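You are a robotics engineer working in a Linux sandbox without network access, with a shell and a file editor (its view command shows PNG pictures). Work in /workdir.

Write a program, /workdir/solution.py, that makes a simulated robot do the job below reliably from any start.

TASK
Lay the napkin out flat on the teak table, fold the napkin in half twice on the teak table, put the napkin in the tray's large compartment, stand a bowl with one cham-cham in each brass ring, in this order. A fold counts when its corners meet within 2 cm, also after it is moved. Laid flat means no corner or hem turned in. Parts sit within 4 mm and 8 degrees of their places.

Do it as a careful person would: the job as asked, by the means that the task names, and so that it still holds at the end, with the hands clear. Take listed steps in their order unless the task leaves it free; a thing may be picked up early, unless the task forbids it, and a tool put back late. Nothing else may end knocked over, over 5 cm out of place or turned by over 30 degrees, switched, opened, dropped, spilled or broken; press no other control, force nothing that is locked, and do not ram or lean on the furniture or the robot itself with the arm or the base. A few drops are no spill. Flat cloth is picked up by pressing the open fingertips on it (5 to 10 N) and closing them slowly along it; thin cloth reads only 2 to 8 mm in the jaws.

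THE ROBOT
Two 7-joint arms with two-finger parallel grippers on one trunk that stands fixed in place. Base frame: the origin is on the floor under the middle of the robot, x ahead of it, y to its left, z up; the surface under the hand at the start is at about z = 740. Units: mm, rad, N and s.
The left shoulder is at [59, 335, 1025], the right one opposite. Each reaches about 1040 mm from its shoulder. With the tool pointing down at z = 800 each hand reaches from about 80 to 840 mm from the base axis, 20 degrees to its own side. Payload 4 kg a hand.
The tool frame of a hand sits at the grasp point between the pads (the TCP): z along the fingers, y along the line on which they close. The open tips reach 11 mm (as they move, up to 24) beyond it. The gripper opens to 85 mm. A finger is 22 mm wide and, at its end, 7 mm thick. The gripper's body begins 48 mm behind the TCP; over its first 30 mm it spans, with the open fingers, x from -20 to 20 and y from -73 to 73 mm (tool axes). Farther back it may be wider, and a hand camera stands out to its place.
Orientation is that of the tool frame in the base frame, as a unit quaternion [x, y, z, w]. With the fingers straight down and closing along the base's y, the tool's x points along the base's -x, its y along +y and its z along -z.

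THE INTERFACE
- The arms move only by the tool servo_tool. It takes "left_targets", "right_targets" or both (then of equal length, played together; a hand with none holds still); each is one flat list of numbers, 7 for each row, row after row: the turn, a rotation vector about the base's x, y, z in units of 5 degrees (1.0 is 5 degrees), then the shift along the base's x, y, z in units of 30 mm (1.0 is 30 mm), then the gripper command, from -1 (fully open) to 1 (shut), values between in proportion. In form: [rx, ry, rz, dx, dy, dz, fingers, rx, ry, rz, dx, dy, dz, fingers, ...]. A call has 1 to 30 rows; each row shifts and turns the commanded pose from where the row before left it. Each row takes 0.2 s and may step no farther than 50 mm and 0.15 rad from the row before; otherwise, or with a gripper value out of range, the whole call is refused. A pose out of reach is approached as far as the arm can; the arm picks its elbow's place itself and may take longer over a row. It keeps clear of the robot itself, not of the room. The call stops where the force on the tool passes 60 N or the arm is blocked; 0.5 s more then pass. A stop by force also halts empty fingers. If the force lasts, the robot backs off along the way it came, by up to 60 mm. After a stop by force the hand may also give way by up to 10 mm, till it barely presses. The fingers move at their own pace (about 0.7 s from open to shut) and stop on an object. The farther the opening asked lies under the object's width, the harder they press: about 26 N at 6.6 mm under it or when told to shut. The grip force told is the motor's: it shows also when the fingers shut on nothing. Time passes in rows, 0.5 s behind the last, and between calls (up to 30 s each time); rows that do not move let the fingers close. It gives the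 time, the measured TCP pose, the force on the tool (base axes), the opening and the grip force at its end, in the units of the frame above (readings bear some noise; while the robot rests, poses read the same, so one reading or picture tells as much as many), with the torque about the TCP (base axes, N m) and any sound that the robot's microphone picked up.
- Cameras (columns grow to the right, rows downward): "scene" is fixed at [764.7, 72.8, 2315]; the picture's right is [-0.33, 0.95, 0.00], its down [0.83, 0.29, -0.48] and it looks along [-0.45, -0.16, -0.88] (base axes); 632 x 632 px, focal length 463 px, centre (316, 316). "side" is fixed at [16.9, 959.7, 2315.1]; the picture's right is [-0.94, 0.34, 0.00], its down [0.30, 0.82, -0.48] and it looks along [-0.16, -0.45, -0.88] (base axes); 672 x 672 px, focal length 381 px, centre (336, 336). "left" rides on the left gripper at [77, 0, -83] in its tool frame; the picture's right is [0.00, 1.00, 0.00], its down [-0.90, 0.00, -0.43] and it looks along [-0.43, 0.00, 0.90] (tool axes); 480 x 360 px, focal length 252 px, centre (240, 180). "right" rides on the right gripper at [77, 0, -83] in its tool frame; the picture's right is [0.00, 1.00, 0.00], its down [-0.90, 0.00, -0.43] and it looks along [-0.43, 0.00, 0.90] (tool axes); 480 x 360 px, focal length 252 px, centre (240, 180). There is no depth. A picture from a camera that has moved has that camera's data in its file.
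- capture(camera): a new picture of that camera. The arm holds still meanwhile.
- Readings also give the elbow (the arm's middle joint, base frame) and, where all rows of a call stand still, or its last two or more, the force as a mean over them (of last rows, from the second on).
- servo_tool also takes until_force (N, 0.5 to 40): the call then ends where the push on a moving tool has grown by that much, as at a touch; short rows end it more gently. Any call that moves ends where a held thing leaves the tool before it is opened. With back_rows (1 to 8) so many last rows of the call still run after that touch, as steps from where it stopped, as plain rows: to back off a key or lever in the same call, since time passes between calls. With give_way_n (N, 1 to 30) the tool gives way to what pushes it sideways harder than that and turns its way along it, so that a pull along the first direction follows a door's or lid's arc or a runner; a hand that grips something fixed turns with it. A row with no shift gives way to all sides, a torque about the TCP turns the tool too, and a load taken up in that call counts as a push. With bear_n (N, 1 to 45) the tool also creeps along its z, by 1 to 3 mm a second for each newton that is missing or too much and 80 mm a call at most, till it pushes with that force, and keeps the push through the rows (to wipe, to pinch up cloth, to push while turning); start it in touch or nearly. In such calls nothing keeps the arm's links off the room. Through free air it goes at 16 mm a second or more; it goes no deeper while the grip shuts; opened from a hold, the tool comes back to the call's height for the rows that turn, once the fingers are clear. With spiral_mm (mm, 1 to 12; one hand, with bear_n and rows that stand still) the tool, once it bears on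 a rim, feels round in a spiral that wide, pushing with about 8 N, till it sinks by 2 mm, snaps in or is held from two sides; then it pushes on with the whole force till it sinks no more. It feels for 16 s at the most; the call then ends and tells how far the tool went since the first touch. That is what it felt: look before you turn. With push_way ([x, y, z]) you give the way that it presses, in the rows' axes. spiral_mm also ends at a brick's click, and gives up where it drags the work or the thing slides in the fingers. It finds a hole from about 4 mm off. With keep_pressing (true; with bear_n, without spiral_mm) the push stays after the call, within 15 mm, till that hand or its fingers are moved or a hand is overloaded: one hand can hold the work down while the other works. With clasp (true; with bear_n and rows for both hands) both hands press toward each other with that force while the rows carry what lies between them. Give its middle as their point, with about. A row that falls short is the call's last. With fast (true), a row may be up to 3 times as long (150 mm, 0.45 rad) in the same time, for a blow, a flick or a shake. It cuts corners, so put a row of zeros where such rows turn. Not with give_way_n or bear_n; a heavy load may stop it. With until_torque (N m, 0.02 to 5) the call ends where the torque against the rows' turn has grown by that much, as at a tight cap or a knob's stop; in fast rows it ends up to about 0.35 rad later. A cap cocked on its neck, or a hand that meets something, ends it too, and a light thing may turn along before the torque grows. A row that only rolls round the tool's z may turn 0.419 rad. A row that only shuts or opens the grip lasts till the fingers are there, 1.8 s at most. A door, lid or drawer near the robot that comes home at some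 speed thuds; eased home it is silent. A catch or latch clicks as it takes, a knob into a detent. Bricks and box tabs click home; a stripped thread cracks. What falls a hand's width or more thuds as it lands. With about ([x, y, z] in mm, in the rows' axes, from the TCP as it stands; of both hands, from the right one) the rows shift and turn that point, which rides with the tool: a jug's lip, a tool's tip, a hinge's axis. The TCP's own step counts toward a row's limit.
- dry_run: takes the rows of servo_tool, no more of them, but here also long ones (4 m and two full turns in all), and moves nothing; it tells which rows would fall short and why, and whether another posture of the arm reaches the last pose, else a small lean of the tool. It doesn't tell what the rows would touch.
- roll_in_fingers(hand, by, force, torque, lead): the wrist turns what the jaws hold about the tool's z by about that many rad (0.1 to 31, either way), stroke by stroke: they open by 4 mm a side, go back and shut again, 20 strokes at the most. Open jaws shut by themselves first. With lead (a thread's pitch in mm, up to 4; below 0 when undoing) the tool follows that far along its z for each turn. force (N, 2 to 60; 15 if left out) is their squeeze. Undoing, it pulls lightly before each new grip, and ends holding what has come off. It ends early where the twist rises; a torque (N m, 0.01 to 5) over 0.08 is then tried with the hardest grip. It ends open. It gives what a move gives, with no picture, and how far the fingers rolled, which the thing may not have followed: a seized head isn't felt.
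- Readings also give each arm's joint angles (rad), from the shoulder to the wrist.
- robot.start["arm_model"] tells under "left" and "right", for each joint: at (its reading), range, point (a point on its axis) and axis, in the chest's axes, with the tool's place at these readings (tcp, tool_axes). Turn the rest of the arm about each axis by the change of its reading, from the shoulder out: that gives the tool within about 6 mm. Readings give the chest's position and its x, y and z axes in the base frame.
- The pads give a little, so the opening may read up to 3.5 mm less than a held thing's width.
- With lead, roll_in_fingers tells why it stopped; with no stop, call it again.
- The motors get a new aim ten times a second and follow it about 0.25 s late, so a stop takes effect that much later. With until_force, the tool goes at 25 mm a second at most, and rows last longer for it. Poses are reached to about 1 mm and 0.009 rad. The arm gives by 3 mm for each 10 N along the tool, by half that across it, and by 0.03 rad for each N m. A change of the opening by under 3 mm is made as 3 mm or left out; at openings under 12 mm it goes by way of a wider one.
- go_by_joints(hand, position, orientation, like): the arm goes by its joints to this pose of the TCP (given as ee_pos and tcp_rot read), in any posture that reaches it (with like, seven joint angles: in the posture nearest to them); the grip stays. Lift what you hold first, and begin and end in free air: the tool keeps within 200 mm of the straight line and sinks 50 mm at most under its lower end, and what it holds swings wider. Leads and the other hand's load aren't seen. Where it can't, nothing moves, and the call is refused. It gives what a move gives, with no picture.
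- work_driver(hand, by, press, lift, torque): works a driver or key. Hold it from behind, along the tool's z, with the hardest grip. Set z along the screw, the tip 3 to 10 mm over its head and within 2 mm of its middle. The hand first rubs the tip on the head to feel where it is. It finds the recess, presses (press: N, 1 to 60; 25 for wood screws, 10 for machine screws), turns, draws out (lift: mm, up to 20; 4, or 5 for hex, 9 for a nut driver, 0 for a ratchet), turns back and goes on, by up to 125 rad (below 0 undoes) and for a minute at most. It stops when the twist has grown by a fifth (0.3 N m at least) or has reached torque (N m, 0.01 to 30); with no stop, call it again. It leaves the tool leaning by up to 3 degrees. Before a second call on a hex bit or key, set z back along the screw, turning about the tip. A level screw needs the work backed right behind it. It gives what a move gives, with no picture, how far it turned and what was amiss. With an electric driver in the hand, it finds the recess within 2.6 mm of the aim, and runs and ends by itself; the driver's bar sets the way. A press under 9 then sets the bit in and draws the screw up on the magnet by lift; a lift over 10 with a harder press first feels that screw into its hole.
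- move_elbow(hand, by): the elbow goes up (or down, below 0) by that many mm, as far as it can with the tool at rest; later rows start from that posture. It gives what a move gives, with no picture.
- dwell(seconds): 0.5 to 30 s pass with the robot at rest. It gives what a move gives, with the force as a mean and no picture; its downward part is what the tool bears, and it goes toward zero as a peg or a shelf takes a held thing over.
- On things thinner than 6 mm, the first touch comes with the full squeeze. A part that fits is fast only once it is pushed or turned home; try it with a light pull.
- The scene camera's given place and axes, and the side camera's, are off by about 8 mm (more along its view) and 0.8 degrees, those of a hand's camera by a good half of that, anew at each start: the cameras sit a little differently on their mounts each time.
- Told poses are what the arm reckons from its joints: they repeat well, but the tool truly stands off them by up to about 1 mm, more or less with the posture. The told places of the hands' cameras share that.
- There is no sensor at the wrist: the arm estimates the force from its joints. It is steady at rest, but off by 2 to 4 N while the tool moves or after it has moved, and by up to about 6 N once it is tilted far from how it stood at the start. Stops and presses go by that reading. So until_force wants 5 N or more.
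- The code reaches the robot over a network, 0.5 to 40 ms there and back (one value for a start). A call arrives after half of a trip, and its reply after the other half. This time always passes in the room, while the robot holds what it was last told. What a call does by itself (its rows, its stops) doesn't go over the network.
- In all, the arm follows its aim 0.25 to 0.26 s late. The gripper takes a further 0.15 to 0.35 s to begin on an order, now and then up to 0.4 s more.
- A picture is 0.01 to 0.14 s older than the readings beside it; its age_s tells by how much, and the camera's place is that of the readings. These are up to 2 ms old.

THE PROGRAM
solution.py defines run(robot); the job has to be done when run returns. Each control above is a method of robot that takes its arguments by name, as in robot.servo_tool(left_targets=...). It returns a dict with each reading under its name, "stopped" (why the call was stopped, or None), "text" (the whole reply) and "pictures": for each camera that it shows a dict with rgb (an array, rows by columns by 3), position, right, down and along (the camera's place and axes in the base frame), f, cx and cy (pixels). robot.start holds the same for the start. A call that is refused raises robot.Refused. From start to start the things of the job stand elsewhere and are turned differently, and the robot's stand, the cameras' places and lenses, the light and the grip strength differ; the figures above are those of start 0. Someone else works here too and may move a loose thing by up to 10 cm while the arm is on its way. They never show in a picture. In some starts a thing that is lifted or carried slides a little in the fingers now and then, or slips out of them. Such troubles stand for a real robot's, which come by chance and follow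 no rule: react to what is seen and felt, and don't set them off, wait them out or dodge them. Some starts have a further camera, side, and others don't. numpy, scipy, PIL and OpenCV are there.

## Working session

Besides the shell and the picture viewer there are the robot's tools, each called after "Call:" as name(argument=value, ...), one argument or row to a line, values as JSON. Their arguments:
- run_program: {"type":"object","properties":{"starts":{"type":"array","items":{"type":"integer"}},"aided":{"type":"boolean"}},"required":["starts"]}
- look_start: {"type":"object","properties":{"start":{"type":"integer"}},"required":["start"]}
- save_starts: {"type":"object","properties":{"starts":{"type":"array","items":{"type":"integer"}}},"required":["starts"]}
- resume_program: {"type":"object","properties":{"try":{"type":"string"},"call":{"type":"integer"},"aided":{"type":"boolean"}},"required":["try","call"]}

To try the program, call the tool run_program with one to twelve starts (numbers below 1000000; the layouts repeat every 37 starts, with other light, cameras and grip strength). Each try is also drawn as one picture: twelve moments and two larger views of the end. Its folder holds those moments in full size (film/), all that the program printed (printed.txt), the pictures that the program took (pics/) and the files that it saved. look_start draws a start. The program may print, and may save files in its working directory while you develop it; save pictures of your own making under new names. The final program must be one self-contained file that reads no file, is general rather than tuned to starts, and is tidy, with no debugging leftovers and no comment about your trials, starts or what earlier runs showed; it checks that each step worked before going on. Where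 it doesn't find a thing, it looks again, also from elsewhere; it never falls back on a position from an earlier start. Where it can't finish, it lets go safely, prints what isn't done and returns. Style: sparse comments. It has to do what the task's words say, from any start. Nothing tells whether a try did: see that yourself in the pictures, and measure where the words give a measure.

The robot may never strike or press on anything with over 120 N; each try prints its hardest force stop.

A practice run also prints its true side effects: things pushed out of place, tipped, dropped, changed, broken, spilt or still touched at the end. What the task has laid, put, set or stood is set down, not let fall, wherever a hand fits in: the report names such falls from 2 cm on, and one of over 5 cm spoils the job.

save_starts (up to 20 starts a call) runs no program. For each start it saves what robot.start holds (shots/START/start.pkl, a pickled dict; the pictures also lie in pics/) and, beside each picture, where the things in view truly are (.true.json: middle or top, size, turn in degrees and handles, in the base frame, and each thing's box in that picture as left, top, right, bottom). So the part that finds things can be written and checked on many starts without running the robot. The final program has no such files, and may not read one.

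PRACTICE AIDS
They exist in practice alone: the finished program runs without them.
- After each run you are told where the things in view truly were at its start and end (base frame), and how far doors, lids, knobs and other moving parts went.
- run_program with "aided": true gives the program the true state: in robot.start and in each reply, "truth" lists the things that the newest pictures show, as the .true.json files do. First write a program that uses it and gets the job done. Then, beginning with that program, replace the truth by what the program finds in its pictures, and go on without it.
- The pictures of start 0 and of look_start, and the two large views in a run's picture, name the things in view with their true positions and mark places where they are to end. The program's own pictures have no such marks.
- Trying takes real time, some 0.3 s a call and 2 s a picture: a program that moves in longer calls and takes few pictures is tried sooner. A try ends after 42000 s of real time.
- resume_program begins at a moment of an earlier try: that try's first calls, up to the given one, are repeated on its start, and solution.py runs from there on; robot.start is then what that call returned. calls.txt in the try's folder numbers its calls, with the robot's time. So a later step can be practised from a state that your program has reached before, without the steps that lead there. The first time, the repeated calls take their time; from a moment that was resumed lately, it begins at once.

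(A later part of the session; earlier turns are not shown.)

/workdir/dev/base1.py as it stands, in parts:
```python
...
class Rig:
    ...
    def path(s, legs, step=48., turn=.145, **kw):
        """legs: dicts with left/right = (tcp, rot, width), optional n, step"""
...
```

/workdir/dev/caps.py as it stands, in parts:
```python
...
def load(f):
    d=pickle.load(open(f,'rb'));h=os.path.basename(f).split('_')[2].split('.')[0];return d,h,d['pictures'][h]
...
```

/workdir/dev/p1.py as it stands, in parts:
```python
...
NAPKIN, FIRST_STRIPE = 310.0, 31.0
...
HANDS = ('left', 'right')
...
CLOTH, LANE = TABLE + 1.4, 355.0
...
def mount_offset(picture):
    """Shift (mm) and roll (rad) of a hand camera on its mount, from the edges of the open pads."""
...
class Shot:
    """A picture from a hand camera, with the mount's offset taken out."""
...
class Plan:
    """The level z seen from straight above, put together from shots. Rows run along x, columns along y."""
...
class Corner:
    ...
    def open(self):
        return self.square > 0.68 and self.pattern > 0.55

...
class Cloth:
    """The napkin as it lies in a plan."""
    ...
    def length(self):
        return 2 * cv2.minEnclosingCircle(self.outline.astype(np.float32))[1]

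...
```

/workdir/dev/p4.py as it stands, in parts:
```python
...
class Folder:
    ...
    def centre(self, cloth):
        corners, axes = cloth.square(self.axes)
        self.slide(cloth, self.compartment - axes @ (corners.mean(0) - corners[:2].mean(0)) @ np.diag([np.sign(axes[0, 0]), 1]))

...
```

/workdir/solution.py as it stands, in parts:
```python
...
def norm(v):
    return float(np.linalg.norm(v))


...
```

Call:
run_program(
  starts=[1147,1148,1149,1150,1151,1152,1153,1154,1155,1156,1157,1158],
)

```text
start 1147: the program ran to its end; ended at 442 s after 255 calls; force stops 0; side effects: none; picture: runs/125_start1147/film.png
truly, at the start (base frame, mm): napkin middle [503.0, -54.0, 763.0], its own corners [[580.0, -128.0, 741.0], [569.0, -22.0, 741.0], [517.0, 51.0, 741.0], [397.0, -135.0, 741.0]], 28% lying open; teak table top [633.0, -42.0, 740.0], turned 90.0 degrees; tray's large compartment top [584.0, -350.0, 744.0], turned 90.0 degrees; steel katori bowl middle [538.0, 360.0, 754.0], turned -87.0 degrees; coconut cham-cham middle [681.0, 274.0, 755.0], turned 168.0 degrees; steel katori bowl middle [400.0, 164.0, 754.0], turned -166.0 degrees; coconut cham-cham middle [670.0, 220.0, 755.0], turned 168.0 degrees; teal tray middle [533.0, -350.0, 749.0], turned -90.0 degrees; sweets plate middle [675.0, 247.0, 748.0], turned 78.0 degrees
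truly, at the end (base frame, mm): napkin middle [587.0, -350.0, 747.0], its own corners [[651.0, -275.0, 745.0], [644.0, -279.0, 745.0], [675.0, -295.0, 745.0], [673.0, -297.0, 745.0]], 25% lying open; teak table top [633.0, -42.0, 740.0], turned 90.0 degrees; tray's large compartment top [584.0, -350.0, 744.0], turned 90.0 degrees; steel katori bowl middle [430.0, -400.0, 758.0], turned -88.0 degrees; coconut cham-cham middle [430.0, -301.0, 758.0], turned 169.0 degrees; steel katori bowl middle [429.0, -300.0, 758.0], turned -166.0 degrees; coconut cham-cham middle [430.0, -400.0, 758.0], turned 167.0 degrees; burner body middle [555.0, 675.0, 754.0], turned -90.0 degrees; large brass crown middle [555.0, 555.0, 747.0], turned -90.0 degrees

start 1148: the program ran to its end; ended at 1342 s after 700 calls; force stops 0; side effects: none; picture: runs/125_start1148/film.png
truly, at the start (base frame, mm): napkin middle [558.0, -28.0, 768.0], its own corners [[661.0, -33.0, 741.0], [591.0, 54.0, 741.0], [510.0, 58.0, 741.0], [485.0, -127.0, 741.0]], 23% lying open; teak table top [683.0, 8.0, 740.0], turned 90.0 degrees; tray's large compartment top [634.0, -300.0, 744.0], turned 90.0 degrees; steel katori bowl middle [475.0, 394.0, 754.0], turned 109.0 degrees; coconut cham-cham middle [708.0, 294.0, 755.0], turned -160.0 degrees; steel katori bowl middle [500.0, 271.0, 754.0], turned -52.0 degrees; coconut cham-cham middle [727.0, 242.0, 755.0], turned -160.0 degrees; teal tray middle [583.0, -300.0, 749.0], turned -90.0 degrees; sweets plate middle [717.0, 268.0, 748.0], turned 110.0 degrees
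truly, at the end (base frame, mm): napkin middle [633.0, -297.0, 748.0], its own corners [[558.0, -223.0, 746.0], [576.0, -218.0, 745.0], [553.0, -237.0, 750.0], [584.0, -252.0, 746.0]], 27% lying open; teak table top [683.0, 8.0, 740.0], turned 90.0 degrees; tray's large compartment top [634.0, -300.0, 744.0], turned 90.0 degrees; steel katori bowl middle [479.0, -351.0, 758.0], turned 110.0 degrees; coconut cham-cham middle [479.0, -250.0, 758.0], turned -162.0 degrees; steel katori bowl middle [479.0, -250.0, 758.0], turned -52.0 degrees; coconut cham-cham middle [479.0, -350.0, 758.0], turned -151.0 degrees; large brass crown middle [605.0, 605.0, 747.0], turned -90.0 degrees; burner body middle [605.0, 725.0, 754.0], turned -90.0 degrees
Trying again: the corners of the napkin do not meet

start 1149: the program ran to its end; ended at 510 s after 284 calls; force stops 0; side effects: none; picture: runs/125_start1149/film.png
truly, at the start (base frame, mm): napkin middle [533.0, -120.0, 766.0], its own corners [[630.0, -144.0, 741.0], [563.0, -73.0, 741.0], [528.0, -30.0, 741.0], [452.0, -220.0, 741.0]], 25% lying open; teak table top [583.0, -142.0, 740.0], turned 90.0 degrees; tray's large compartment top [534.0, -450.0, 744.0], turned 90.0 degrees; steel katori bowl middle [398.0, 240.0, 754.0], turned 144.0 degrees; coconut cham-cham middle [613.0, 137.0, 755.0], turned 157.0 degrees; steel katori bowl middle [408.0, 67.0, 754.0], turned 107.0 degrees; coconut cham-cham middle [592.0, 86.0, 755.0], turned 157.0 degrees; teal tray middle [483.0, -450.0, 749.0], turned -90.0 degrees; sweets plate middle [602.0, 111.0, 748.0], turned 67.0 degrees; large brass crown middle [505.0, 455.0, 747.0], turned -90.0 degrees
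truly, at the end (base frame, mm): napkin middle [537.0, -453.0, 748.0], its own corners [[607.0, -370.0, 745.0], [619.0, -395.0, 746.0], [616.0, -387.0, 747.0], [607.0, -385.0, 754.0]], 27% lying open; teak table top [583.0, -142.0, 740.0], turned 90.0 degrees; tray's large compartment top [534.0, -450.0, 744.0], turned 90.0 degrees; steel katori bowl middle [379.0, -500.0, 758.0], turned 143.0 degrees; coconut cham-cham middle [379.0, -400.0, 758.0], turned 162.0 degrees; steel katori bowl middle [379.0, -400.0, 758.0], turned 107.0 degrees; coconut cham-cham middle [378.0, -500.0, 758.0], turned 154.0 degrees; burner body middle [505.0, 575.0, 754.0], turned -90.0 degrees; teal tray middle [483.0, -450.0, 749.0], turned -90.0 degrees; large brass crown middle [505.0, 455.0, 747.0], turned -90.0 degrees; table stove middle [585.0, 760.0, 775.0], turned -90.0 degrees

start 1150: the program ran to its end; ended at 573 s after 331 calls; force stops 0; side effects: none; picture: runs/125_start1150/film.png
truly, at the start (base frame, mm): napkin middle [395.0, 90.0, 767.0], its own corners [[482.0, 33.0, 741.0], [439.0, 132.0, 742.0], [392.0, 205.0, 741.0], [290.0, 13.0, 741.0]], 26% lying open; teak table top [483.0, 8.0, 740.0], turned 90.0 degrees; tray's large compartment top [434.0, -300.0, 744.0], turned 90.0 degrees; steel katori bowl middle [268.0, 447.0, 754.0], turned 66.0 degrees; coconut cham-cham middle [456.0, 315.0, 755.0], turned -176.0 degrees; steel katori bowl middle [279.0, 324.0, 754.0], turned 40.0 degrees; coconut cham-cham middle [460.0, 260.0, 755.0], turned -176.0 degrees; sweets plate middle [458.0, 287.0, 748.0], turned 94.0 degrees; teal tray middle [383.0, -300.0, 749.0], turned -90.0 degrees; chrome bezel middle [515.0, 572.0, 743.0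], turned -90.0 degrees; large brass crown middle [405.0, 605.0, 747.0], turned -90.0 degrees
truly, at the end (base frame, mm): napkin middle [435.0, -299.0, 747.0], its own corners [[364.0, -231.0, 751.0], [360.0, -226.0, 746.0], [365.0, -225.0, 748.0], [364.0, -229.0, 749.0]], 25% lying open; teak table top [483.0, 8.0, 740.0], turned 90.0 degrees; tray's large compartment top [434.0, -300.0, 744.0], turned 90.0 degrees; steel katori bowl middle [279.0, -350.0, 758.0], turned 66.0 degrees; coconut cham-cham middle [279.0, -248.0, 758.0], turned -173.0 degrees; steel katori bowl middle [280.0, -249.0, 758.0], turned 41.0 degrees; coconut cham-cham middle [279.0, -349.0, 758.0], turned -174.0 degrees; large brass crown middle [405.0, 605.0, 747.0], turned -90.0 degrees; burner body middle [405.0, 725.0, 754.0], turned -90.0 degrees; chrome bezel middle [515.0, 572.0, 743.0], turned -90.0 degrees; blue spill dish middle [552.0, 700.0, 747.0], turned -90.0 degrees; stove knob middle [605.0, 575.0, 751.0], turned -55.0 degrees; table stove middle [485.0, 910.0, 775.0], turned -90.0 degrees; teal tray middle [383.0, -300.0, 749.0], turned -90.0 degrees
Trying again: the fingers do not hold the cloth

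start 1151: the program ran to its end; ended at 402 s after 231 calls; force stops 0; side effects: none; picture: runs/125_start1151/film.png
truly, at the start (base frame, mm): napkin middle [547.0, -13.0, 762.0], its own corners [[648.0, -47.0, 741.0], [593.0, 40.0, 741.0], [534.0, 83.0, 744.0], [469.0, -113.0, 741.0]], 24% lying open; teak table top [583.0, -42.0, 740.0], turned 90.0 degrees; tray's large compartment top [534.0, -350.0, 744.0], turned 90.0 degrees; steel katori bowl middle [406.0, 364.0, 754.0], turned -136.0 degrees; coconut cham-cham middle [624.0, 197.0, 755.0], turned 152.0 degrees; steel katori bowl middle [365.0, 187.0, 754.0], turned -142.0 degrees; coconut cham-cham middle [598.0, 149.0, 755.0], turned 152.0 degrees; teal tray middle [483.0, -350.0, 749.0], turned -90.0 degrees; sweets plate middle [611.0, 173.0, 748.0], turned 62.0 degrees; large brass crown middle [505.0, 555.0, 747.0], turned -90.0 degrees; chrome bezel middle [615.0, 522.0, 743.0], turned -90.0 degrees
truly, at the end (base frame, mm): napkin middle [537.0, -346.0, 747.0], its own corners [[611.0, -270.0, 745.0], [604.0, -269.0, 745.0], [614.0, -282.0, 749.0], [609.0, -270.0, 748.0]], 26% lying open; teak table top [583.0, -42.0, 740.0], turned 90.0 degrees; tray's large compartment top [534.0, -350.0, 744.0], turned 90.0 degrees; steel katori bowl middle [379.0, -401.0, 758.0], turned -135.0 degrees; coconut cham-cham middle [380.0, -301.0, 758.0], turned 156.0 degrees; steel katori bowl middle [380.0, -300.0, 758.0], turned -141.0 degrees; coconut cham-cham middle [378.0, -402.0, 758.0], turned 157.0 degrees; burner body middle [505.0, 675.0, 754.0], turned -90.0 degrees; large brass crown middle [505.0, 555.0, 747.0], turned -90.0 degrees; teal tray middle [483.0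, -350.0, 749.0], turned -90.0 degrees; chrome bezel middle [615.0, 522.0, 743.0], turned -90.0 degrees

start 1152: the program ran to its end; ended at 489 s after 289 calls; force stops 0; side effects: none; picture: runs/125_start1152/film.png
truly, at the start (base frame, mm): napkin middle [584.0, -41.0, 767.0], its own corners [[670.0, -97.0, 741.0], [621.0, 8.0, 740.0], [587.0, 56.0, 741.0], [490.0, -125.0, 741.0]], 25% lying open; tray's large compartment top [584.0, -350.0, 744.0], turned 90.0 degrees; steel katori bowl middle [400.0, 357.0, 754.0], turned -154.0 degrees; coconut cham-cham middle [680.0, 244.0, 755.0], turned -168.0 degrees; steel katori bowl middle [526.0, 177.0, 754.0], turned -108.0 degrees; coconut cham-cham middle [692.0, 191.0, 755.0], turned -168.0 degrees; sweets plate middle [686.0, 218.0, 748.0], turned 102.0 degrees; teal tray middle [533.0, -350.0, 749.0], turned -90.0 degrees; large brass crown middle [555.0, 555.0, 747.0], turned -90.0 degrees; chrome bezel middle [665.0, 522.0, 743.0], turned -90.0 degrees
truly, at the end (base frame, mm): napkin middle [583.0, -347.0, 748.0], its own corners [[512.0, -280.0, 753.0], [509.0, -275.0, 746.0], [508.0, -271.0, 747.0], [511.0, -277.0, 750.0]], 25% lying open; teak table top [633.0, -42.0, 740.0], turned 90.0 degrees; tray's large compartment top [584.0, -350.0, 744.0], turned 90.0 degrees; steel katori bowl middle [429.0, -401.0, 758.0], turned -154.0 degrees; coconut cham-cham middle [430.0, -300.0, 758.0], turned -168.0 degrees; steel katori bowl middle [430.0, -299.0, 758.0], turned -108.0 degrees; coconut cham-cham middle [430.0, -400.0, 760.0], turned -160.0 degrees; burner body middle [555.0, 675.0, 754.0], turned -90.0 degrees; large brass crown middle [555.0, 555.0, 747.0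], turned -90.0 degrees
Trying again: the cham-cham is not in the bowl

start 1153: the program ran to its end; ended at 618 s after 341 calls; force stops 0; side effects: none; picture: runs/125_start1153/film.png
truly, at the start (base frame, mm): napkin middle [579.0, -140.0, 762.0], its own corners [[669.0, -194.0, 741.0], [622.0, -101.0, 741.0], [579.0, -38.0, 741.0], [483.0, -230.0, 741.0]], 28% lying open; teak table top [633.0, -142.0, 740.0], turned 90.0 degrees; tray's large compartment top [584.0, -450.0, 744.0], turned 90.0 degrees; steel katori bowl middle [438.0, 217.0, 754.0], turned 112.0 degrees; coconut cham-cham middle [629.0, 178.0, 755.0], turned 150.0 degrees; steel katori bowl middle [406.0, 80.0, 754.0], turned -24.0 degrees; coconut cham-cham middle [601.0, 130.0, 755.0], turned 150.0 degrees; sweets plate middle [615.0, 154.0, 748.0], turned 60.0 degrees; teal tray middle [533.0, -450.0, 749.0], turned -90.0 degrees
truly, at the end (base frame, mm): napkin middle [581.0, -448.0, 747.0], its own corners [[506.0, -374.0, 754.0], [509.0, -372.0, 753.0], [512.0, -372.0, 745.0], [509.0, -378.0, 756.0]], 26% lying open; teak table top [633.0, -142.0, 740.0], turned 90.0 degrees; tray's large compartment top [584.0, -450.0, 744.0], turned 90.0 degrees; steel katori bowl middle [431.0, -500.0, 758.0], turned 116.0 degrees; coconut cham-cham middle [431.0, -400.0, 758.0], turned 150.0 degrees; steel katori bowl middle [430.0, -401.0, 758.0], turned -24.0 degrees; coconut cham-cham middle [432.0, -500.0, 758.0], turned 153.0 degrees; burner body middle [555.0, 575.0, 754.0], turned -90.0 degrees; teal tray middle [533.0, -450.0, 749.0], turned -90.0 degrees; large brass crown middle [555.0, 455.0, 747.0], turned -90.0 degrees; table stove middle [635.0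, 760.0, 775.0], turned -90.0 degrees

start 1154: the program ran to its end; ended at 449 s after 261 calls; force stops 0; side effects: none; picture: runs/125_start1154/film.png
truly, at the start (base frame, mm): napkin middle [377.0, -29.0, 766.0], its own corners [[459.0, -96.0, 741.0], [426.0, 4.0, 741.0], [397.0, 89.0, 746.0], [271.0, -101.0, 741.0]], 27% lying open; teak table top [483.0, 8.0, 740.0], turned 90.0 degrees; tray's large compartment top [434.0, -300.0, 744.0], turned 90.0 degrees; steel katori bowl middle [255.0, 422.0, 754.0], turned -137.0 degrees; coconut cham-cham middle [427.0, 290.0, 755.0], turned 157.0 degrees; steel katori bowl middle [242.0, 170.0, 754.0], turned 152.0 degrees; coconut cham-cham middle [405.0, 239.0, 755.0], turned 157.0 degrees; sweets plate middle [416.0, 265.0, 748.0], turned 67.0 degrees; teal tray middle [383.0, -300.0, 749.0], turned -90.0 degrees
truly, at the end (base frame, mm): napkin middle [439.0, -301.0, 747.0], its own corners [[511.0, -220.0, 745.0], [505.0, -221.0, 745.0], [511.0, -237.0, 748.0], [509.0, -221.0, 747.0]], 26% lying open; teak table top [483.0, 8.0, 740.0], turned 90.0 degrees; tray's large compartment top [434.0, -300.0, 744.0], turned 90.0 degrees; steel katori bowl middle [281.0, -350.0, 758.0], turned -93.0 degrees; coconut cham-cham middle [280.0, -350.0, 758.0], turned -159.0 degrees; steel katori bowl middle [279.0, -249.0, 758.0], turned -163.0 degrees; coconut cham-cham middle [280.0, -247.0, 758.0], turned -160.0 degrees; large brass crown middle [405.0, 605.0, 747.0], turned -90.0 degrees; burner body middle [405.0, 725.0, 754.0], turned -90.0 degrees; chrome bezel middle [515.0, 572.0, 743.0], turned -90.0 degrees; blue spill dish middle [552.0, 700.0, 747.0], turned -90.0 degrees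; stove knob middle [605.0, 575.0, 751.0], turned -55.0 degrees; table stove middle [485.0, 910.0, 775.0], turned -90.0 degrees; teal tray middle [383.0, -300.0, 749.0], turned -90.0 degrees

start 1155: the program ran to its end; ended at 518 s after 303 calls; force stops 0; side effects: none; picture: runs/125_start1155/film.png
truly, at the start (base frame, mm): napkin middle [493.0, -19.0, 763.0], its own corners [[574.0, -83.0, 741.0], [544.0, 11.0, 741.0], [493.0, 68.0, 741.0], [402.0, -107.0, 741.0]], 25% lying open; teak table top [583.0, -92.0, 740.0], turned 90.0 degrees; tray's large compartment top [534.0, -400.0, 744.0], turned 90.0 degrees; steel katori bowl middle [356.0, 299.0, 754.0], turned -138.0 degrees; coconut cham-cham middle [521.0, 174.0, 755.0], turned 168.0 degrees; steel katori bowl middle [492.0, 327.0, 754.0], turned 74.0 degrees; coconut cham-cham middle [510.0, 120.0, 755.0], turned 168.0 degrees; sweets plate middle [516.0, 147.0, 748.0], turned 78.0 degrees; teal tray middle [483.0, -400.0, 749.0], turned -90.0 degrees; chrome bezel middle [615.0, 472.0, 743.0], turned -90.0 degrees; large brass crown middle [505.0, 505.0, 747.0], turned -90.0 degrees; stove knob middle [705.0, 475.0, 751.0], turned -55.0 degrees
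truly, at the end (base frame, mm): napkin middle [533.0, -407.0, 747.0], its own corners [[456.0, -391.0, 758.0], [464.0, -348.0, 745.0], [462.0, -340.0, 745.0], [461.0, -311.0, 745.0]], 28% lying open; teak table top [583.0, -92.0, 740.0], turned 90.0 degrees; tray's large compartment top [534.0, -400.0, 744.0], turned 90.0 degrees; steel katori bowl middle [380.0, -351.0, 758.0], turned -139.0 degrees; coconut cham-cham middle [381.0, -361.0, 758.0], turned 169.0 degrees; steel katori bowl middle [380.0, -450.0, 758.0], turned 46.0 degrees; coconut cham-cham middle [378.0, -455.0, 758.0], turned 139.0 degrees; burner body middle [505.0, 625.0, 754.0], turned -90.0 degrees; large brass crown middle [505.0, 505.0, 747.0], turned -90.0 degrees; teal tray middle [483.0, -400.0, 749.0], turned -90.0 degrees; table stove middle [585.0, 810.0, 775.0], turned -90.0 degrees
Trying again: stopped in row 5 (right hand): the held thing left the tool; the commanded pose is now the measured one
Trying again: stopped in row 6 (right hand): the held thing left the tool; the commanded pose is now the measured one
Trying again: stopped in row 3 (right hand): the held thing left the tool; the commanded pose is now the measured one

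start 1156: the program ran to its end; ended at 428 s after 245 calls; force stops 0; side effects: none; picture: runs/125_start1156/film.png
truly, at the start (base frame, mm): napkin middle [389.0, 10.0, 764.0], its own corners [[458.0, -55.0, 741.0], [462.0, 50.0, 741.0], [422.0, 112.0, 741.0], [275.0, -48.0, 741.0]], 23% lying open; teak table top [483.0, 58.0, 740.0], turned 90.0 degrees; tray's large compartment top [434.0, -250.0, 744.0], turned 90.0 degrees; steel katori bowl middle [376.0, 472.0, 754.0], turned 4.0 degrees; coconut cham-cham middle [560.0, 372.0, 755.0], turned 142.0 degrees; steel katori bowl middle [297.0, 350.0, 754.0], turned 105.0 degrees; coconut cham-cham middle [526.0, 328.0, 755.0], turned 142.0 degrees; sweets plate middle [543.0, 350.0, 748.0], turned 52.0 degrees; chrome bezel middle [515.0, 622.0, 743.0], turned -90.0 degrees; stove knob middle [605.0, 625.0, 751.0], turned -55.0 degrees; teal tray middle [383.0, -250.0, 749.0], turned -90.0 degrees; large brass crown middle [405.0, 655.0, 747.0], turned -90.0 degrees
truly, at the end (base frame, mm): napkin middle [434.0, -247.0, 747.0], its own corners [[364.0, -177.0, 754.0], [366.0, -171.0, 745.0], [360.0, -169.0, 746.0], [367.0, -169.0, 751.0]], 26% lying open; teak table top [483.0, 58.0, 740.0], turned 90.0 degrees; tray's large compartment top [434.0, -250.0, 744.0], turned 90.0 degrees; steel katori bowl middle [279.0, -300.0, 758.0], turned 5.0 degrees; coconut cham-cham middle [279.0, -300.0, 758.0], turned 145.0 degrees; steel katori bowl middle [281.0, -200.0, 758.0], turned 163.0 degrees; coconut cham-cham middle [282.0, -199.0, 758.0], turned -160.0 degrees; large brass crown middle [405.0, 655.0, 747.0], turned -90.0 degrees; burner body middle [405.0, 775.0, 754.0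], turned -90.0 degrees; chrome bezel middle [515.0, 622.0, 743.0], turned -90.0 degrees; blue spill dish middle [552.0, 750.0, 747.0], turned -90.0 degrees; stove knob middle [605.0, 625.0, 751.0], turned -55.0 degrees

start 1157: the program ran to its end; ended at 1170 s after 633 calls; force stops 0; side effects: none; picture: runs/125_start1157/film.png
truly, at the start (base frame, mm): napkin middle [405.0, -20.0, 762.0], its own corners [[484.0, -97.0, 741.0], [465.0, 8.0, 741.0], [429.0, 71.0, 746.0], [280.0, -63.0, 741.0]], 28% lying open; teak table top [533.0, -42.0, 740.0], turned 90.0 degrees; tray's large compartment top [484.0, -350.0, 744.0], turned 90.0 degrees; steel katori bowl middle [297.0, 330.0, 754.0], turned 173.0 degrees; coconut cham-cham middle [468.0, 271.0, 755.0], turned -164.0 degrees; steel katori bowl middle [323.0, 212.0, 754.0], turned -163.0 degrees; coconut cham-cham middle [484.0, 219.0, 755.0], turned -164.0 degrees; sweets plate middle [476.0, 245.0, 748.0], turned 106.0 degrees; teal tray middle [433.0, -350.0, 749.0], turned -90.0 degrees; chrome bezel middle [565.0, 522.0, 743.0], turned -90.0 degrees; large brass crown middle [455.0, 555.0, 747.0], turned -90.0 degrees; stove knob middle [655.0, 525.0, 751.0], turned -55.0 degrees
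truly, at the end (base frame, mm): napkin middle [488.0, -348.0, 747.0], its own corners [[562.0, -272.0, 748.0], [555.0, -269.0, 749.0], [559.0, -283.0, 752.0], [560.0, -271.0, 745.0]], 26% lying open; teak table top [533.0, -42.0, 740.0], turned 90.0 degrees; tray's large compartment top [484.0, -350.0, 744.0], turned 90.0 degrees; steel katori bowl middle [332.0, -400.0, 758.0], turned 170.0 degrees; coconut cham-cham middle [333.0, -400.0, 758.0], turned -164.0 degrees; steel katori bowl middle [330.0, -301.0, 758.0], turned -166.0 degrees; coconut cham-cham middle [329.0, -304.0, 758.0], turned -166.0 degrees; burner body middle [455.0, 675.0, 754.0], turned -90.0 degrees; large brass crown middle [455.0, 555.0, 747.0], turned -90.0 degrees; chrome bezel middle [565.0, 522.0, 743.0], turned -90.0 degrees; teal tray middle [433.0, -350.0, 749.0], turned -90.0 degrees; blue spill dish middle [602.0, 650.0, 747.0], turned -90.0 degrees; table stove middle [535.0, 860.0, 775.0], turned -90.0 degrees
Trying again: the napkin does not lie as it should
Trying again: stopped in row 5 (right hand): the held thing left the tool; the commanded pose is now the measured one

start 1158: the program ran to its end; ended at 467 s after 264 calls; force stops 0; side effects: none; picture: runs/125_start1158/film.png
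truly, at the start (base frame, mm): napkin middle [628.0, -113.0, 765.0], its own corners [[734.0, -132.0, 741.0], [714.0, -39.0, 741.0], [588.0, -21.0, 742.0], [547.0, -219.0, 741.0]], 29% lying open; teak table top [683.0, -92.0, 740.0], turned 90.0 degrees; tray's large compartment top [634.0, -400.0, 744.0], turned 90.0 degrees; steel katori bowl middle [517.0, 344.0, 754.0], turned -40.0 degrees; coconut cham-cham middle [727.0, 206.0, 755.0], turned -154.0 degrees; steel katori bowl middle [482.0, 144.0, 754.0], turned -150.0 degrees; coconut cham-cham middle [751.0, 156.0, 755.0], turned -154.0 degrees; teal tray middle [583.0, -400.0, 749.0], turned -90.0 degrees; burner body middle [605.0, 625.0, 754.0], turned -90.0 degrees; large brass crown middle [605.0, 505.0, 747.0], turned -90.0 degrees
truly, at the end (base frame, mm): napkin middle [636.0, -400.0, 747.0], its own corners [[708.0, -324.0, 746.0], [703.0, -325.0, 745.0], [711.0, -336.0, 756.0], [710.0, -327.0, 748.0]], 25% lying open; teak table top [683.0, -92.0, 740.0], turned 90.0 degrees; tray's large compartment top [634.0, -400.0, 744.0], turned 90.0 degrees; steel katori bowl middle [481.0, -451.0, 758.0], turned -39.0 degrees; coconut cham-cham middle [480.0, -350.0, 758.0], turned -156.0 degrees; steel katori bowl middle [480.0, -350.0, 758.0], turned -150.0 degrees; coconut cham-cham middle [482.0, -450.0, 758.0], turned -155.0 degrees; burner body middle [605.0, 625.0, 754.0], turned -90.0 degrees; large brass crown middle [605.0, 505.0, 747.0], turned -90.0 degrees
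```

```bash
cd /workdir; cp solution.py dev/final_125.py; cat > dev/gap.py <<'E'
import numpy as np, itertools, sys, ast
D={1147:[[651,-275,745],[644,-279,745],[675,-295,745],[673,-297,745]],
1148:[[558,-223,746],[576,-218,745],[553,-237,750],[584,-252,746]],
1149:[[607,-370,745],[619,-395,746],[616,-387,747],[607,-385,754]],
1150:[[364,-231,751],[360,-226,746],[365,-225,748],[364,-229,749]],
1151:[[611,-270,745],[604,-269,745],[614,-282,749],[609,-270,748]],
1152:[[512,-280,753],[509,-275,746],[508,-271,747],[511,-277,750]],
1153:[[506,-374,754],[509,-372,753],[512,-372,745],[509,-378,756]],
1154:[[511,-220,745],[505,-221,745],[511,-237,748],[509,-221,747]],
1155:[[456,-391,758],[464,-348,745],[462,-340,745],[461,-311,745]],
1156:[[364,-177,754],[366,-171,745],[360,-169,746],[367,-169,751]],
1157:[[562,-272,748],[555,-269,749],[559,-283,752],[560,-271,745]],
1158:[[708,-324,746],[703,-325,745],[711,-336,756],[710,-327,748]]}
for k,c in D.items():
    c=np.array(c,float); print(k,k%37,round(max(np.linalg.norm(a-b) for a,b in itertools.combinations(c,2))))
E
python3 dev/gap.py; ls runs/125_start1147 runs/125_start1147/pics | head -70
```

```text
1147 0 35
1148 1 39
1149 2 28
1150 3 8
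1151 4 17
1152 5 12
1153 6 13
1154 7 17
1155 8 81
1156 9 12
1157 10 15
1158 11 17
runs/125_start1147:
calls.txt
film
film.png
pics
printed.txt
solution.py

runs/125_start1147/pics:
000_left.json
000_left.png
000_right.json
000_right.png
000_scene.json
000_scene.png
000_side.json
000_side.png
002_left.json
002_left.png
003_right.json
003_right.png
006_left.json
006_left.png
007_right.json
007_right.png
017_left.json
017_left.png
018_right.json
018_right.png
043_left.json
043_left.png
044_right.json
044_right.png
046_left.json
046_left.png
047_right.json
047_right.png
064_left.json
064_left.png
065_right.json
065_right.png
068_left.json
068_left.png
069_right.json
069_right.png
081_left.json
081_left.png
082_right.json
082_right.png
106_left.json
106_left.png
107_right.json
107_right.png
110_left.json
110_left.png
111_right.json
111_right.png
113_left.json
113_left.png
114_right.json
114_right.png
124_left.json
124_left.png
125_right.json
125_right.png
135_left.json
135_left.png
136_right.json
136_right.png
138_right.json
```

```bash
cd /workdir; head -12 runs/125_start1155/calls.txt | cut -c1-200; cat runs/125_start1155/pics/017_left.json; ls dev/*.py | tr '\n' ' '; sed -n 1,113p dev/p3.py
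```

```text
1 3.6 s servo_tool
2 3.7 s capture
3 3.7 s capture
4 6.5 s servo_tool
5 6.5 s capture
6 6.5 s capture
7 12.1 s servo_tool
8 13.5 s servo_tool
9 15.0 s servo_tool
10 19.6 s servo_tool
11 20.5 s servo_tool
12 25.2 s servo_tool
{"position": [471.1, 72.9, 1080.8], "right": [-1.0, 0.001, 0.0009], "down": [0.0013, 0.9643, 0.2651], "along": [-0.0007, 0.2651, -0.9643], "f": 252.2, "cx": 240.0, "cy": 180.0, "age_s": 0.022}dev/ba.py dev/base0.py dev/base1.py dev/base2.py dev/c.py dev/caps.py dev/cl.py dev/e1.py dev/e10.py dev/e11.py dev/e2.py dev/e3.py dev/e4.py dev/e5.py dev/e6.py dev/e7.py dev/e8.py dev/e9.py dev/emb.py dev/f2.py dev/f3.py dev/f4.py dev/fc.py dev/final_112.py dev/final_125.py dev/fl.py dev/gap.py dev/keys0.py dev/mont.py dev/off.py dev/p1.py dev/p1_065.py dev/p1_071.py dev/p1_076.py dev/p1_085.py dev/p1_089.py dev/p1_100.py dev/p1_106.py dev/p1_111.py dev/p1_115.py dev/p1_122.py dev/p1n.py dev/p2.py dev/p2_111.py dev/p3.py dev/p4.py dev/p4_020.py dev/p4_028.py dev/p4_033.py dev/p4_047.py dev/p4_048.py dev/p4_058.py dev/p4_065.py dev/p4_071.py dev/p4_076.py dev/p4_085.py dev/p4_089.py dev/p4_093.py dev/p4_095.py dev/p4_100.py dev/p4_106.py dev/p4_111.py dev/p4_115.py dev/p4_122.py dev/p4_123.py dev/p4_124.py dev/pv.py dev/q.py dev/q2.py dev/rt.py dev/rv.py dev/s1.py dev/st.py dev/states.py dev/states_076.py dev/sub.py dev/sum.py dev/sv.py dev/t1.py dev/t10.py dev/t11.py dev/t12.py dev/t13.py dev/t14.py dev/t15.py dev/t16.py dev/t17.py dev/t18.py dev/t19.py dev/t2.py dev/t20.py dev/t21.py dev/t22.py dev/t23.py dev/t24.py dev/t25.py dev/t26.py dev/t27.py dev/t28.py dev/t29.py dev/t3.py dev/t30.py dev/t31.py dev/t4.py dev/t40.py dev/t5.py dev/t6.py dev/t7.py dev/t8.py dev/t9.py dev/tail.py dev/tile.py dev/tr.py dev/ty.py dev/vt.py dev/wp.py dev/x1.py dev/x10.py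 dev/x11.py dev/x12.py dev/x13.py dev/x14.py dev/x15.py dev/x16.py dev/x17.py dev/x18.py dev/x19.py dev/x2.py dev/x20.py dev/x21.py dev/x22.py dev/x23.py dev/x24.py dev/x25.py dev/x26.py dev/x27.py dev/x28.py dev/x29.py dev/x3.py dev/x30.py dev/x31.py dev/x32.py dev/x33.py dev/x34.py dev/x35.py dev/x36.py dev/x37.py dev/x38.py dev/x39.py dev/x4.py dev/x40.py dev/x41.py dev/x42.py dev/x43.py dev/x44.py dev/x45.py dev/x46.py dev/x47.py dev/x48.py dev/x49.py dev/x5.py dev/x50.py dev/x51.py dev/x52.py dev/x53.py dev/x54.py dev/x6.py dev/x7.py dev/x8.py dev/x9.py dev/xc.py dev/xd.py dev/xf.py dev/z.py dev/zc.py 

# ---------------------------------------------------------------- the table

class Scene:
    """What was last seen on the teak table."""

    def __init__(self, arms):
        self.arms = arms
        self.table = self.tray = self.plate = self.napkin = None
        self.bowls, self.shots, self.serving = [], [], False

    def look_pair(self, centre, spread, distance):
        self.arms.travel({hand: view(hand, np.array([centre[0], centre[1] + spread * side, TABLE]), distance, 90 * side)
                          for hand, side in SIDE.items()})
        return [self.arms.look(hand) for hand in HANDS]

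    def look_at(self, hand, at, distance, yaw=None):
        """A plan of the level of this point, from a camera above it."""
        if yaw is None:
            yaw = nearest(yaws(hand, at, self.arms.pose[hand][3], 10), self.arms.pose[hand][3])
        self.arms.travel({hand: view(hand, at, distance, yaw)})
        return Plan([self.arms.look(hand)], at[2], at, 0.5 * distance, distance / 300)

    def look_wide(self, centre):
        self.shots += self.look_pair((np.clip(centre[0] - 60, 450, 640), np.clip(centre[1], -280, 330)), 300, 500)

    def find_top(self):
        """Looks down from above the table's middle, as far as that is known, until the middle stays where it is."""
        first = [Shot(self.arms.robot.start['pictures'][hand], self.arms.offsets[hand]) for hand in HANDS]
        aim = None
        for blind in ((600, 0), (600, -250), (600, 300), (450, 0)):
            self.table = find_table(Plan(self.shots + first, TABLE, (600, 0), (500, 900), 4))
            centre = blind if self.table is None else self.table.mean(0)
            if aim is not None and norm(np.subtract(centre, aim)) < 90:
                return
            aim = centre
            self.look_wide(aim)
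        if self.table is None:
            raise Trouble('the teak table cannot be found')

    def survey(self):
        self.shots = []
        for shift in ((0, 0), (-120, 50), (120, -50)):
            if self.table is None:
                self.find_top()
            else:
                self.look_wide(self.table.mean(0) + shift)
            self.arms.wall = self.table[1, 0] + 5
            near = self.table.mean(0) - (70, 0) + shift if self.napkin is None or any(shift) else self.napkin
            self.shots += self.look_pair(near, 95, 340)
            missing = self.take_stock()
            if not missing:
                return
        raise Trouble(f'{missing} cannot be found')

    def take_stock(self):
        """Finds the things in the survey's shots; tells what is missing."""
        area = self.table.mean(0), (self.table[1] - self.table[0]) / 2 + 30, 1.5
        plan = Plan(self.shots, TRAY_RIM, *area)
        tray, plates = find_tray(plan, inside(self.table, plan.xy, 20)), find_dishes(plan, PLATE_RADIUS, inside(self.table, plan.xy, 30))
        if tray is None or not plates:
            return 'the tray' if plates else 'the plate'
        self.tray, self.plate = tray, plates[0]
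        plan = Plan(self.shots, TABLE + BOWL_HEIGHT, *area)
        bowls = find_dishes(plan, BOWL_RADIUS, inside(self.table, plan.xy, 15) & ~plan.within(self.plate, 90))
        bowls = [bowl for bowl in bowls if self.serving or not inside(tray, bowl)]
        if len(bowls) < 2:
            return 'a bowl'
        self.bowls = bowls[:2]
        plan = Plan(self.shots, CLOTH, *area)
        try:
            self.napkin = Cloth(plan, self.off_dishes(plan)).centre
        except Trouble:
            return 'the napkin'

    def dishes(self):
        return [(self.plate, PLATE_RADIUS)] + [(bowl, BOWL_RADIUS) for bowl in self.bowls]

    def off_dishes(self, plan):
        return np.all([inside(self.table, plan.xy, -20)] + [~plan.within(c, radius + 6) for c, radius in self.dishes()], 0)

    def disturbed(self, shots, cloth):
        """Whether a dish or the tray shows where there was none."""
        for z, radius, known in ((PLATE_RIM, PLATE_RADIUS, [self.plate]), (TABLE + BOWL_HEIGHT, BOWL_RADIUS, self.bowls)):
            plan = Plan(shots, z, self.napkin, 300, 1.5)
            allowed = inside(self.table, plan.xy, 20) & ~inside(self.tray, plan.xy) & (cloth.plan.at(cloth.mask, plan.xy) < 0.5)
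            found = find_dishes(plan, radius, allowed & (radius == PLATE_RADIUS or ~plan.within(self.plate, 90)))
            if any(norm(nearest(known, centre) - centre) > 25 for centre in found):
                return True
        return (plan.teal & inside(self.table, plan.xy) & ~inside(self.tray, plan.xy, -25)).sum() * plan.scale ** 2 > 1500

    def look_at_napkin(self, shots=None):
        for distance in (340, 340, 440, 520, 340):
            if distance > 500:
                self.survey()
            shots = shots or self.look_pair(self.napkin, 0.28 * distance, distance)
            with contextlib.suppress(Trouble):
                plan = Plan(shots, CLOTH, self.napkin, 260, 1.0)
                cloth = Cloth(plan, self.off_dishes(plan))
                self.napkin = cloth.centre
                if cloth.whole:
                    if self.disturbed(shots, cloth):
                        self.survey()
                    return cloth
            shots = None
        raise Trouble('the napkin cannot be seen whole')

    def floor(self, xy):
        if inside(self.tray, xy):
            return TRAY_FLOOR
        return PLATE_FLOOR if norm(xy - self.plate) < PLATE_RADIUS - 10 else TABLE
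```

```bash
cd /workdir; cat > dev/seq.py <<'E'
import sys, json, glob, os
from PIL import Image, ImageDraw
exec(open('/workdir/dev/p1.py').read())
def pic(f):
    d=json.load(open(f[:-4]+'.json')); d['rgb']=np.array(Image.open(f).convert('RGB')); return d
def looks(run):
    P=run+'/pics/'
    off={h:mount_offset(pic(P+f'000_{h}.png')) for h in HANDS}
    out=[]
    for f in sorted(glob.glob(P+'*_left.png')):
        n=int(os.path.basename(f).split('_')[0]); g=P+f'{n+1:03d}_right.png'
        if not n or not os.path.exists(g): continue
        a,b=pic(f),pic(g)
        if abs(a['right'][0])<0.8 or a['position'][2]<950 or a['position'][2]>1150: continue
        shots=[Shot(a,off['left']),Shot(b,off['right'])]
        c=np.mean([s.centre[:2]+(s.axes[2,:2]/-s.axes[2,2])*(s.centre[2]-CLOTH) for s in shots],0)
        try:
            plan=Plan(shots,CLOTH,c,280,1.0); cloth=Cloth(plan,plan.seen)
        except Exception as e: continue
        out.append((n,shots,cloth))
    return out
if __name__=='__main__':
    size=int(os.environ.get('S',170)); cols=int(os.environ.get('C',9)); tiles=[]
    for arg in sys.argv[1:]:
        name,_,rng=arg.partition(':'); lo,hi=map(int,(rng or '0-9999').split('-'))
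        run=glob.glob(f'/workdir/runs/*_start{name}')[-1] if '_' not in name else '/workdir/runs/'+name
        for n,shots,cloth in looks(run):
            if not lo<=n<=hi: continue
            half=115 if cloth.area<0.3*NAPKIN**2 and cloth.length()<270 else 200
            plan=Plan(shots,CLOTH,cloth.centre,half,2*half/size)
            rgb=plan.rgb/np.percentile(plan.rgb,97)
            im=Image.fromarray((np.clip(rgb,0,1)**1.4*255).astype(np.uint8)[::-1,::-1]).resize((size,size))
            ImageDraw.Draw(im).text((2,1),f'{name[-4:]} #{n} {cloth.area/NAPKIN**2:.2f}',fill=(255,255,0)); tiles.append(im)
        while len(tiles)%cols: tiles.append(Image.new('RGB',(size,size)))
    sheet=Image.new('RGB',(cols*size,len(tiles)//cols*size))
    for k,t in enumerate(tiles): sheet.paste(t,(k%cols*size,k//cols*size))
    sheet.save('/workdir/dev/t.png'); print(sheet.size)
E
S=200 C=8 python3 dev/seq.py 1147 1149 1155
```

```text
(1600, 1200)
```

View /workdir/dev/t.png

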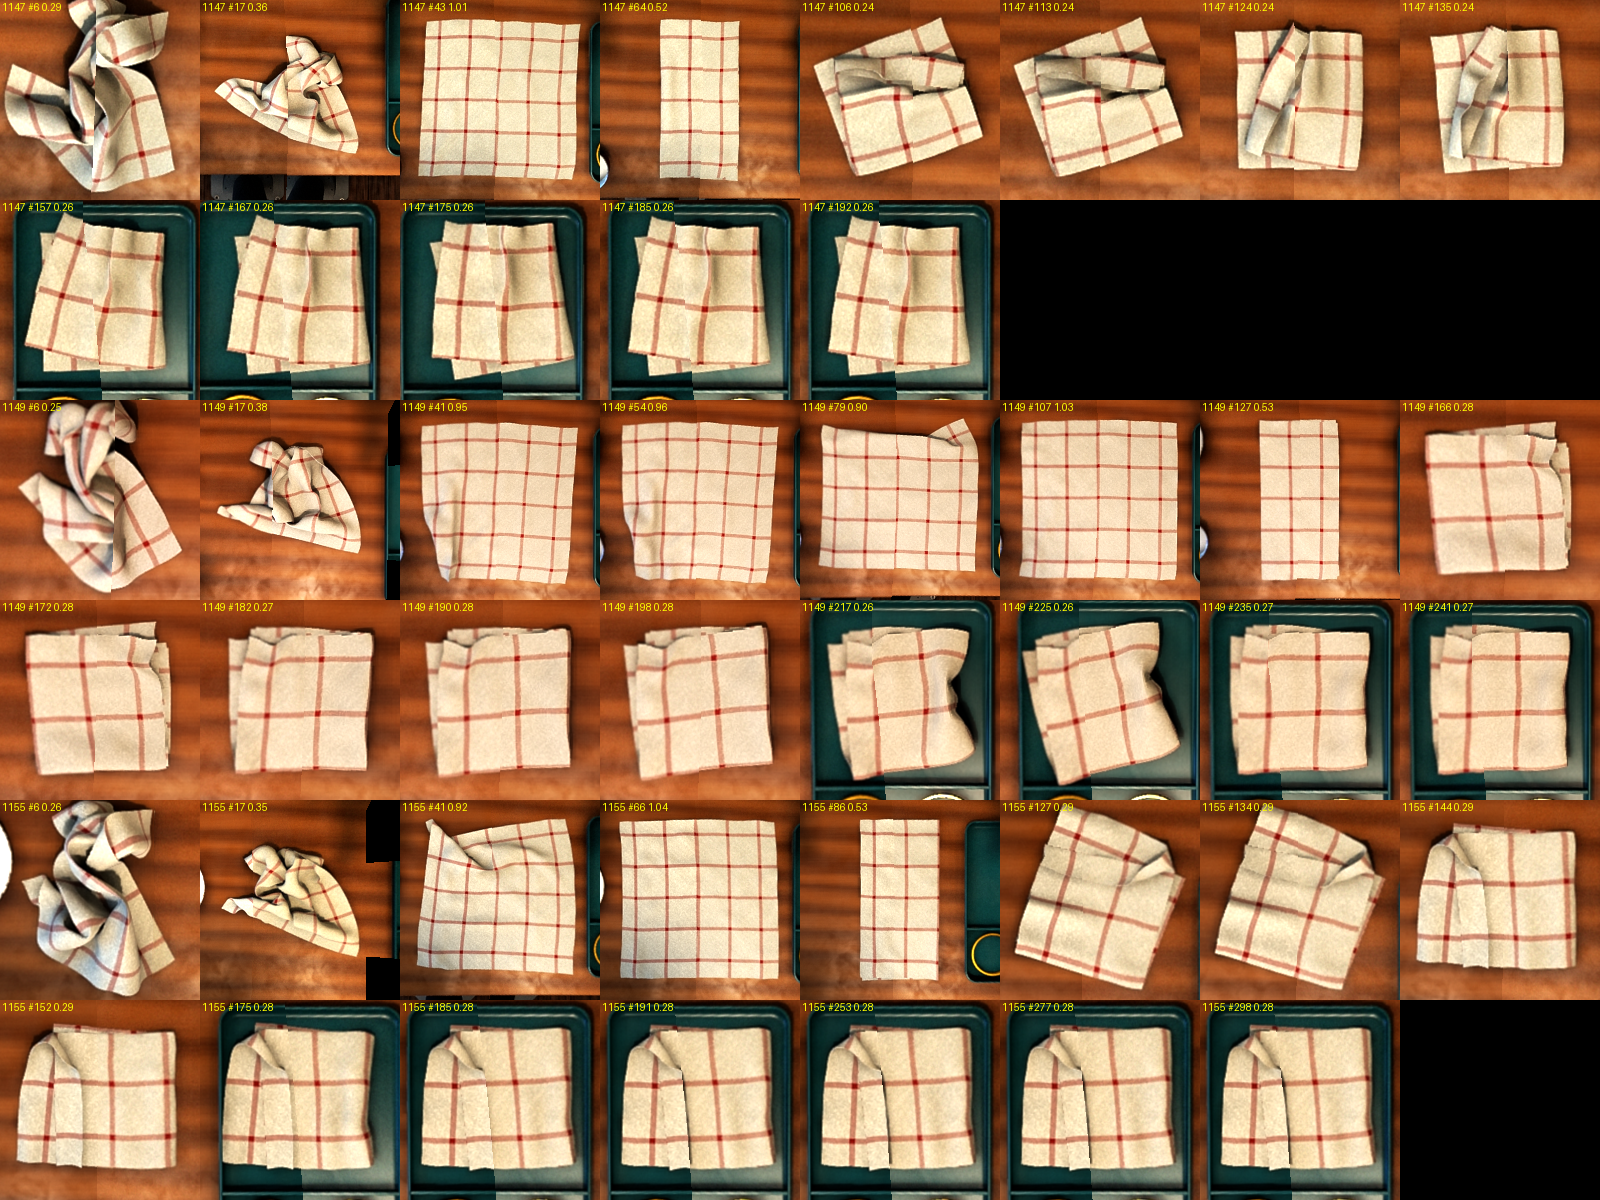

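```bash
cd /workdir; ls runs/125_start1155/pics | grep png | sed -n 14,30p | tr '\n' ' '; sed -n 64,108p runs/125_start1147/calls.txt | tr '\n' ';' | sed 's/servo_tool/s/g'; python3 - <<'E'
from PIL import Image
import glob,os
rows=[]
for run,lo,hi in (('125_start1147',66,100),('125_start1155',88,120)):
    fs=[f for f in sorted(glob.glob(f'runs/{run}/pics/*.png')) if lo<=int(os.path.basename(f)[:3])<=hi]
    print(fs); rows.append(fs[:4])
s=Image.new('RGB',(4*400,600))
for r,fs in enumerate(rows):
    for k,f in enumerate(fs): s.paste(Image.open(f).resize((400,300)),(400*k,300*r))
s.save('dev/t.png')
E
```

```text
067_right.png 070_left.png 071_right.png 086_left.png 087_right.png 090_left.png 091_right.png 102_left.png 103_right.png 127_left.png 128_right.png 130_left.png 131_right.png 134_left.png 135_right.png 144_left.png 145_right.png 64 120.8 s capture;65 123.1 s s;66 127.6 s s;67 129.6 s s;68 131.4 s s;69 133.0 s s;70 137.1 s s;71 138.1 s s;72 139.4 s s;73 140.5 s s;74 142.1 s s;75 146.2 s s;76 147.3 s s;77 148.5 s s;78 149.7 s s;79 151.2 s s;80 155.3 s s;81 156.3 s s;82 157.2 s s;83 162.8 s s;84 162.8 s capture;85 162.9 s capture;86 165.9 s s;87 165.9 s capture;88 166.0 s capture;89 168.5 s s;90 168.6 s capture;91 168.6 s capture;92 174.3 s s;93 175.6 s s;94 177.2 s s;95 181.3 s s;96 182.4 s s;97 183.4 s s;98 188.5 s s;99 188.5 s capture;100 188.6 s capture;101 196.4 s s;102 197.1 s s;103 198.4 s s;104 201.2 s s;105 202.1 s s;106 208.7 s s;107 209.4 s s;108 209.5 s capture;['runs/125_start1147/pics/068_left.png', 'runs/125_start1147/pics/069_right.png', 'runs/125_start1147/pics/081_left.png', 'runs/125_start1147/pics/082_right.png']
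['runs/125_start1155/pics/090_left.png', 'runs/125_start1155/pics/091_right.png', 'runs/125_start1155/pics/102_left.png', 'runs/125_start1155/pics/103_right.png']
```

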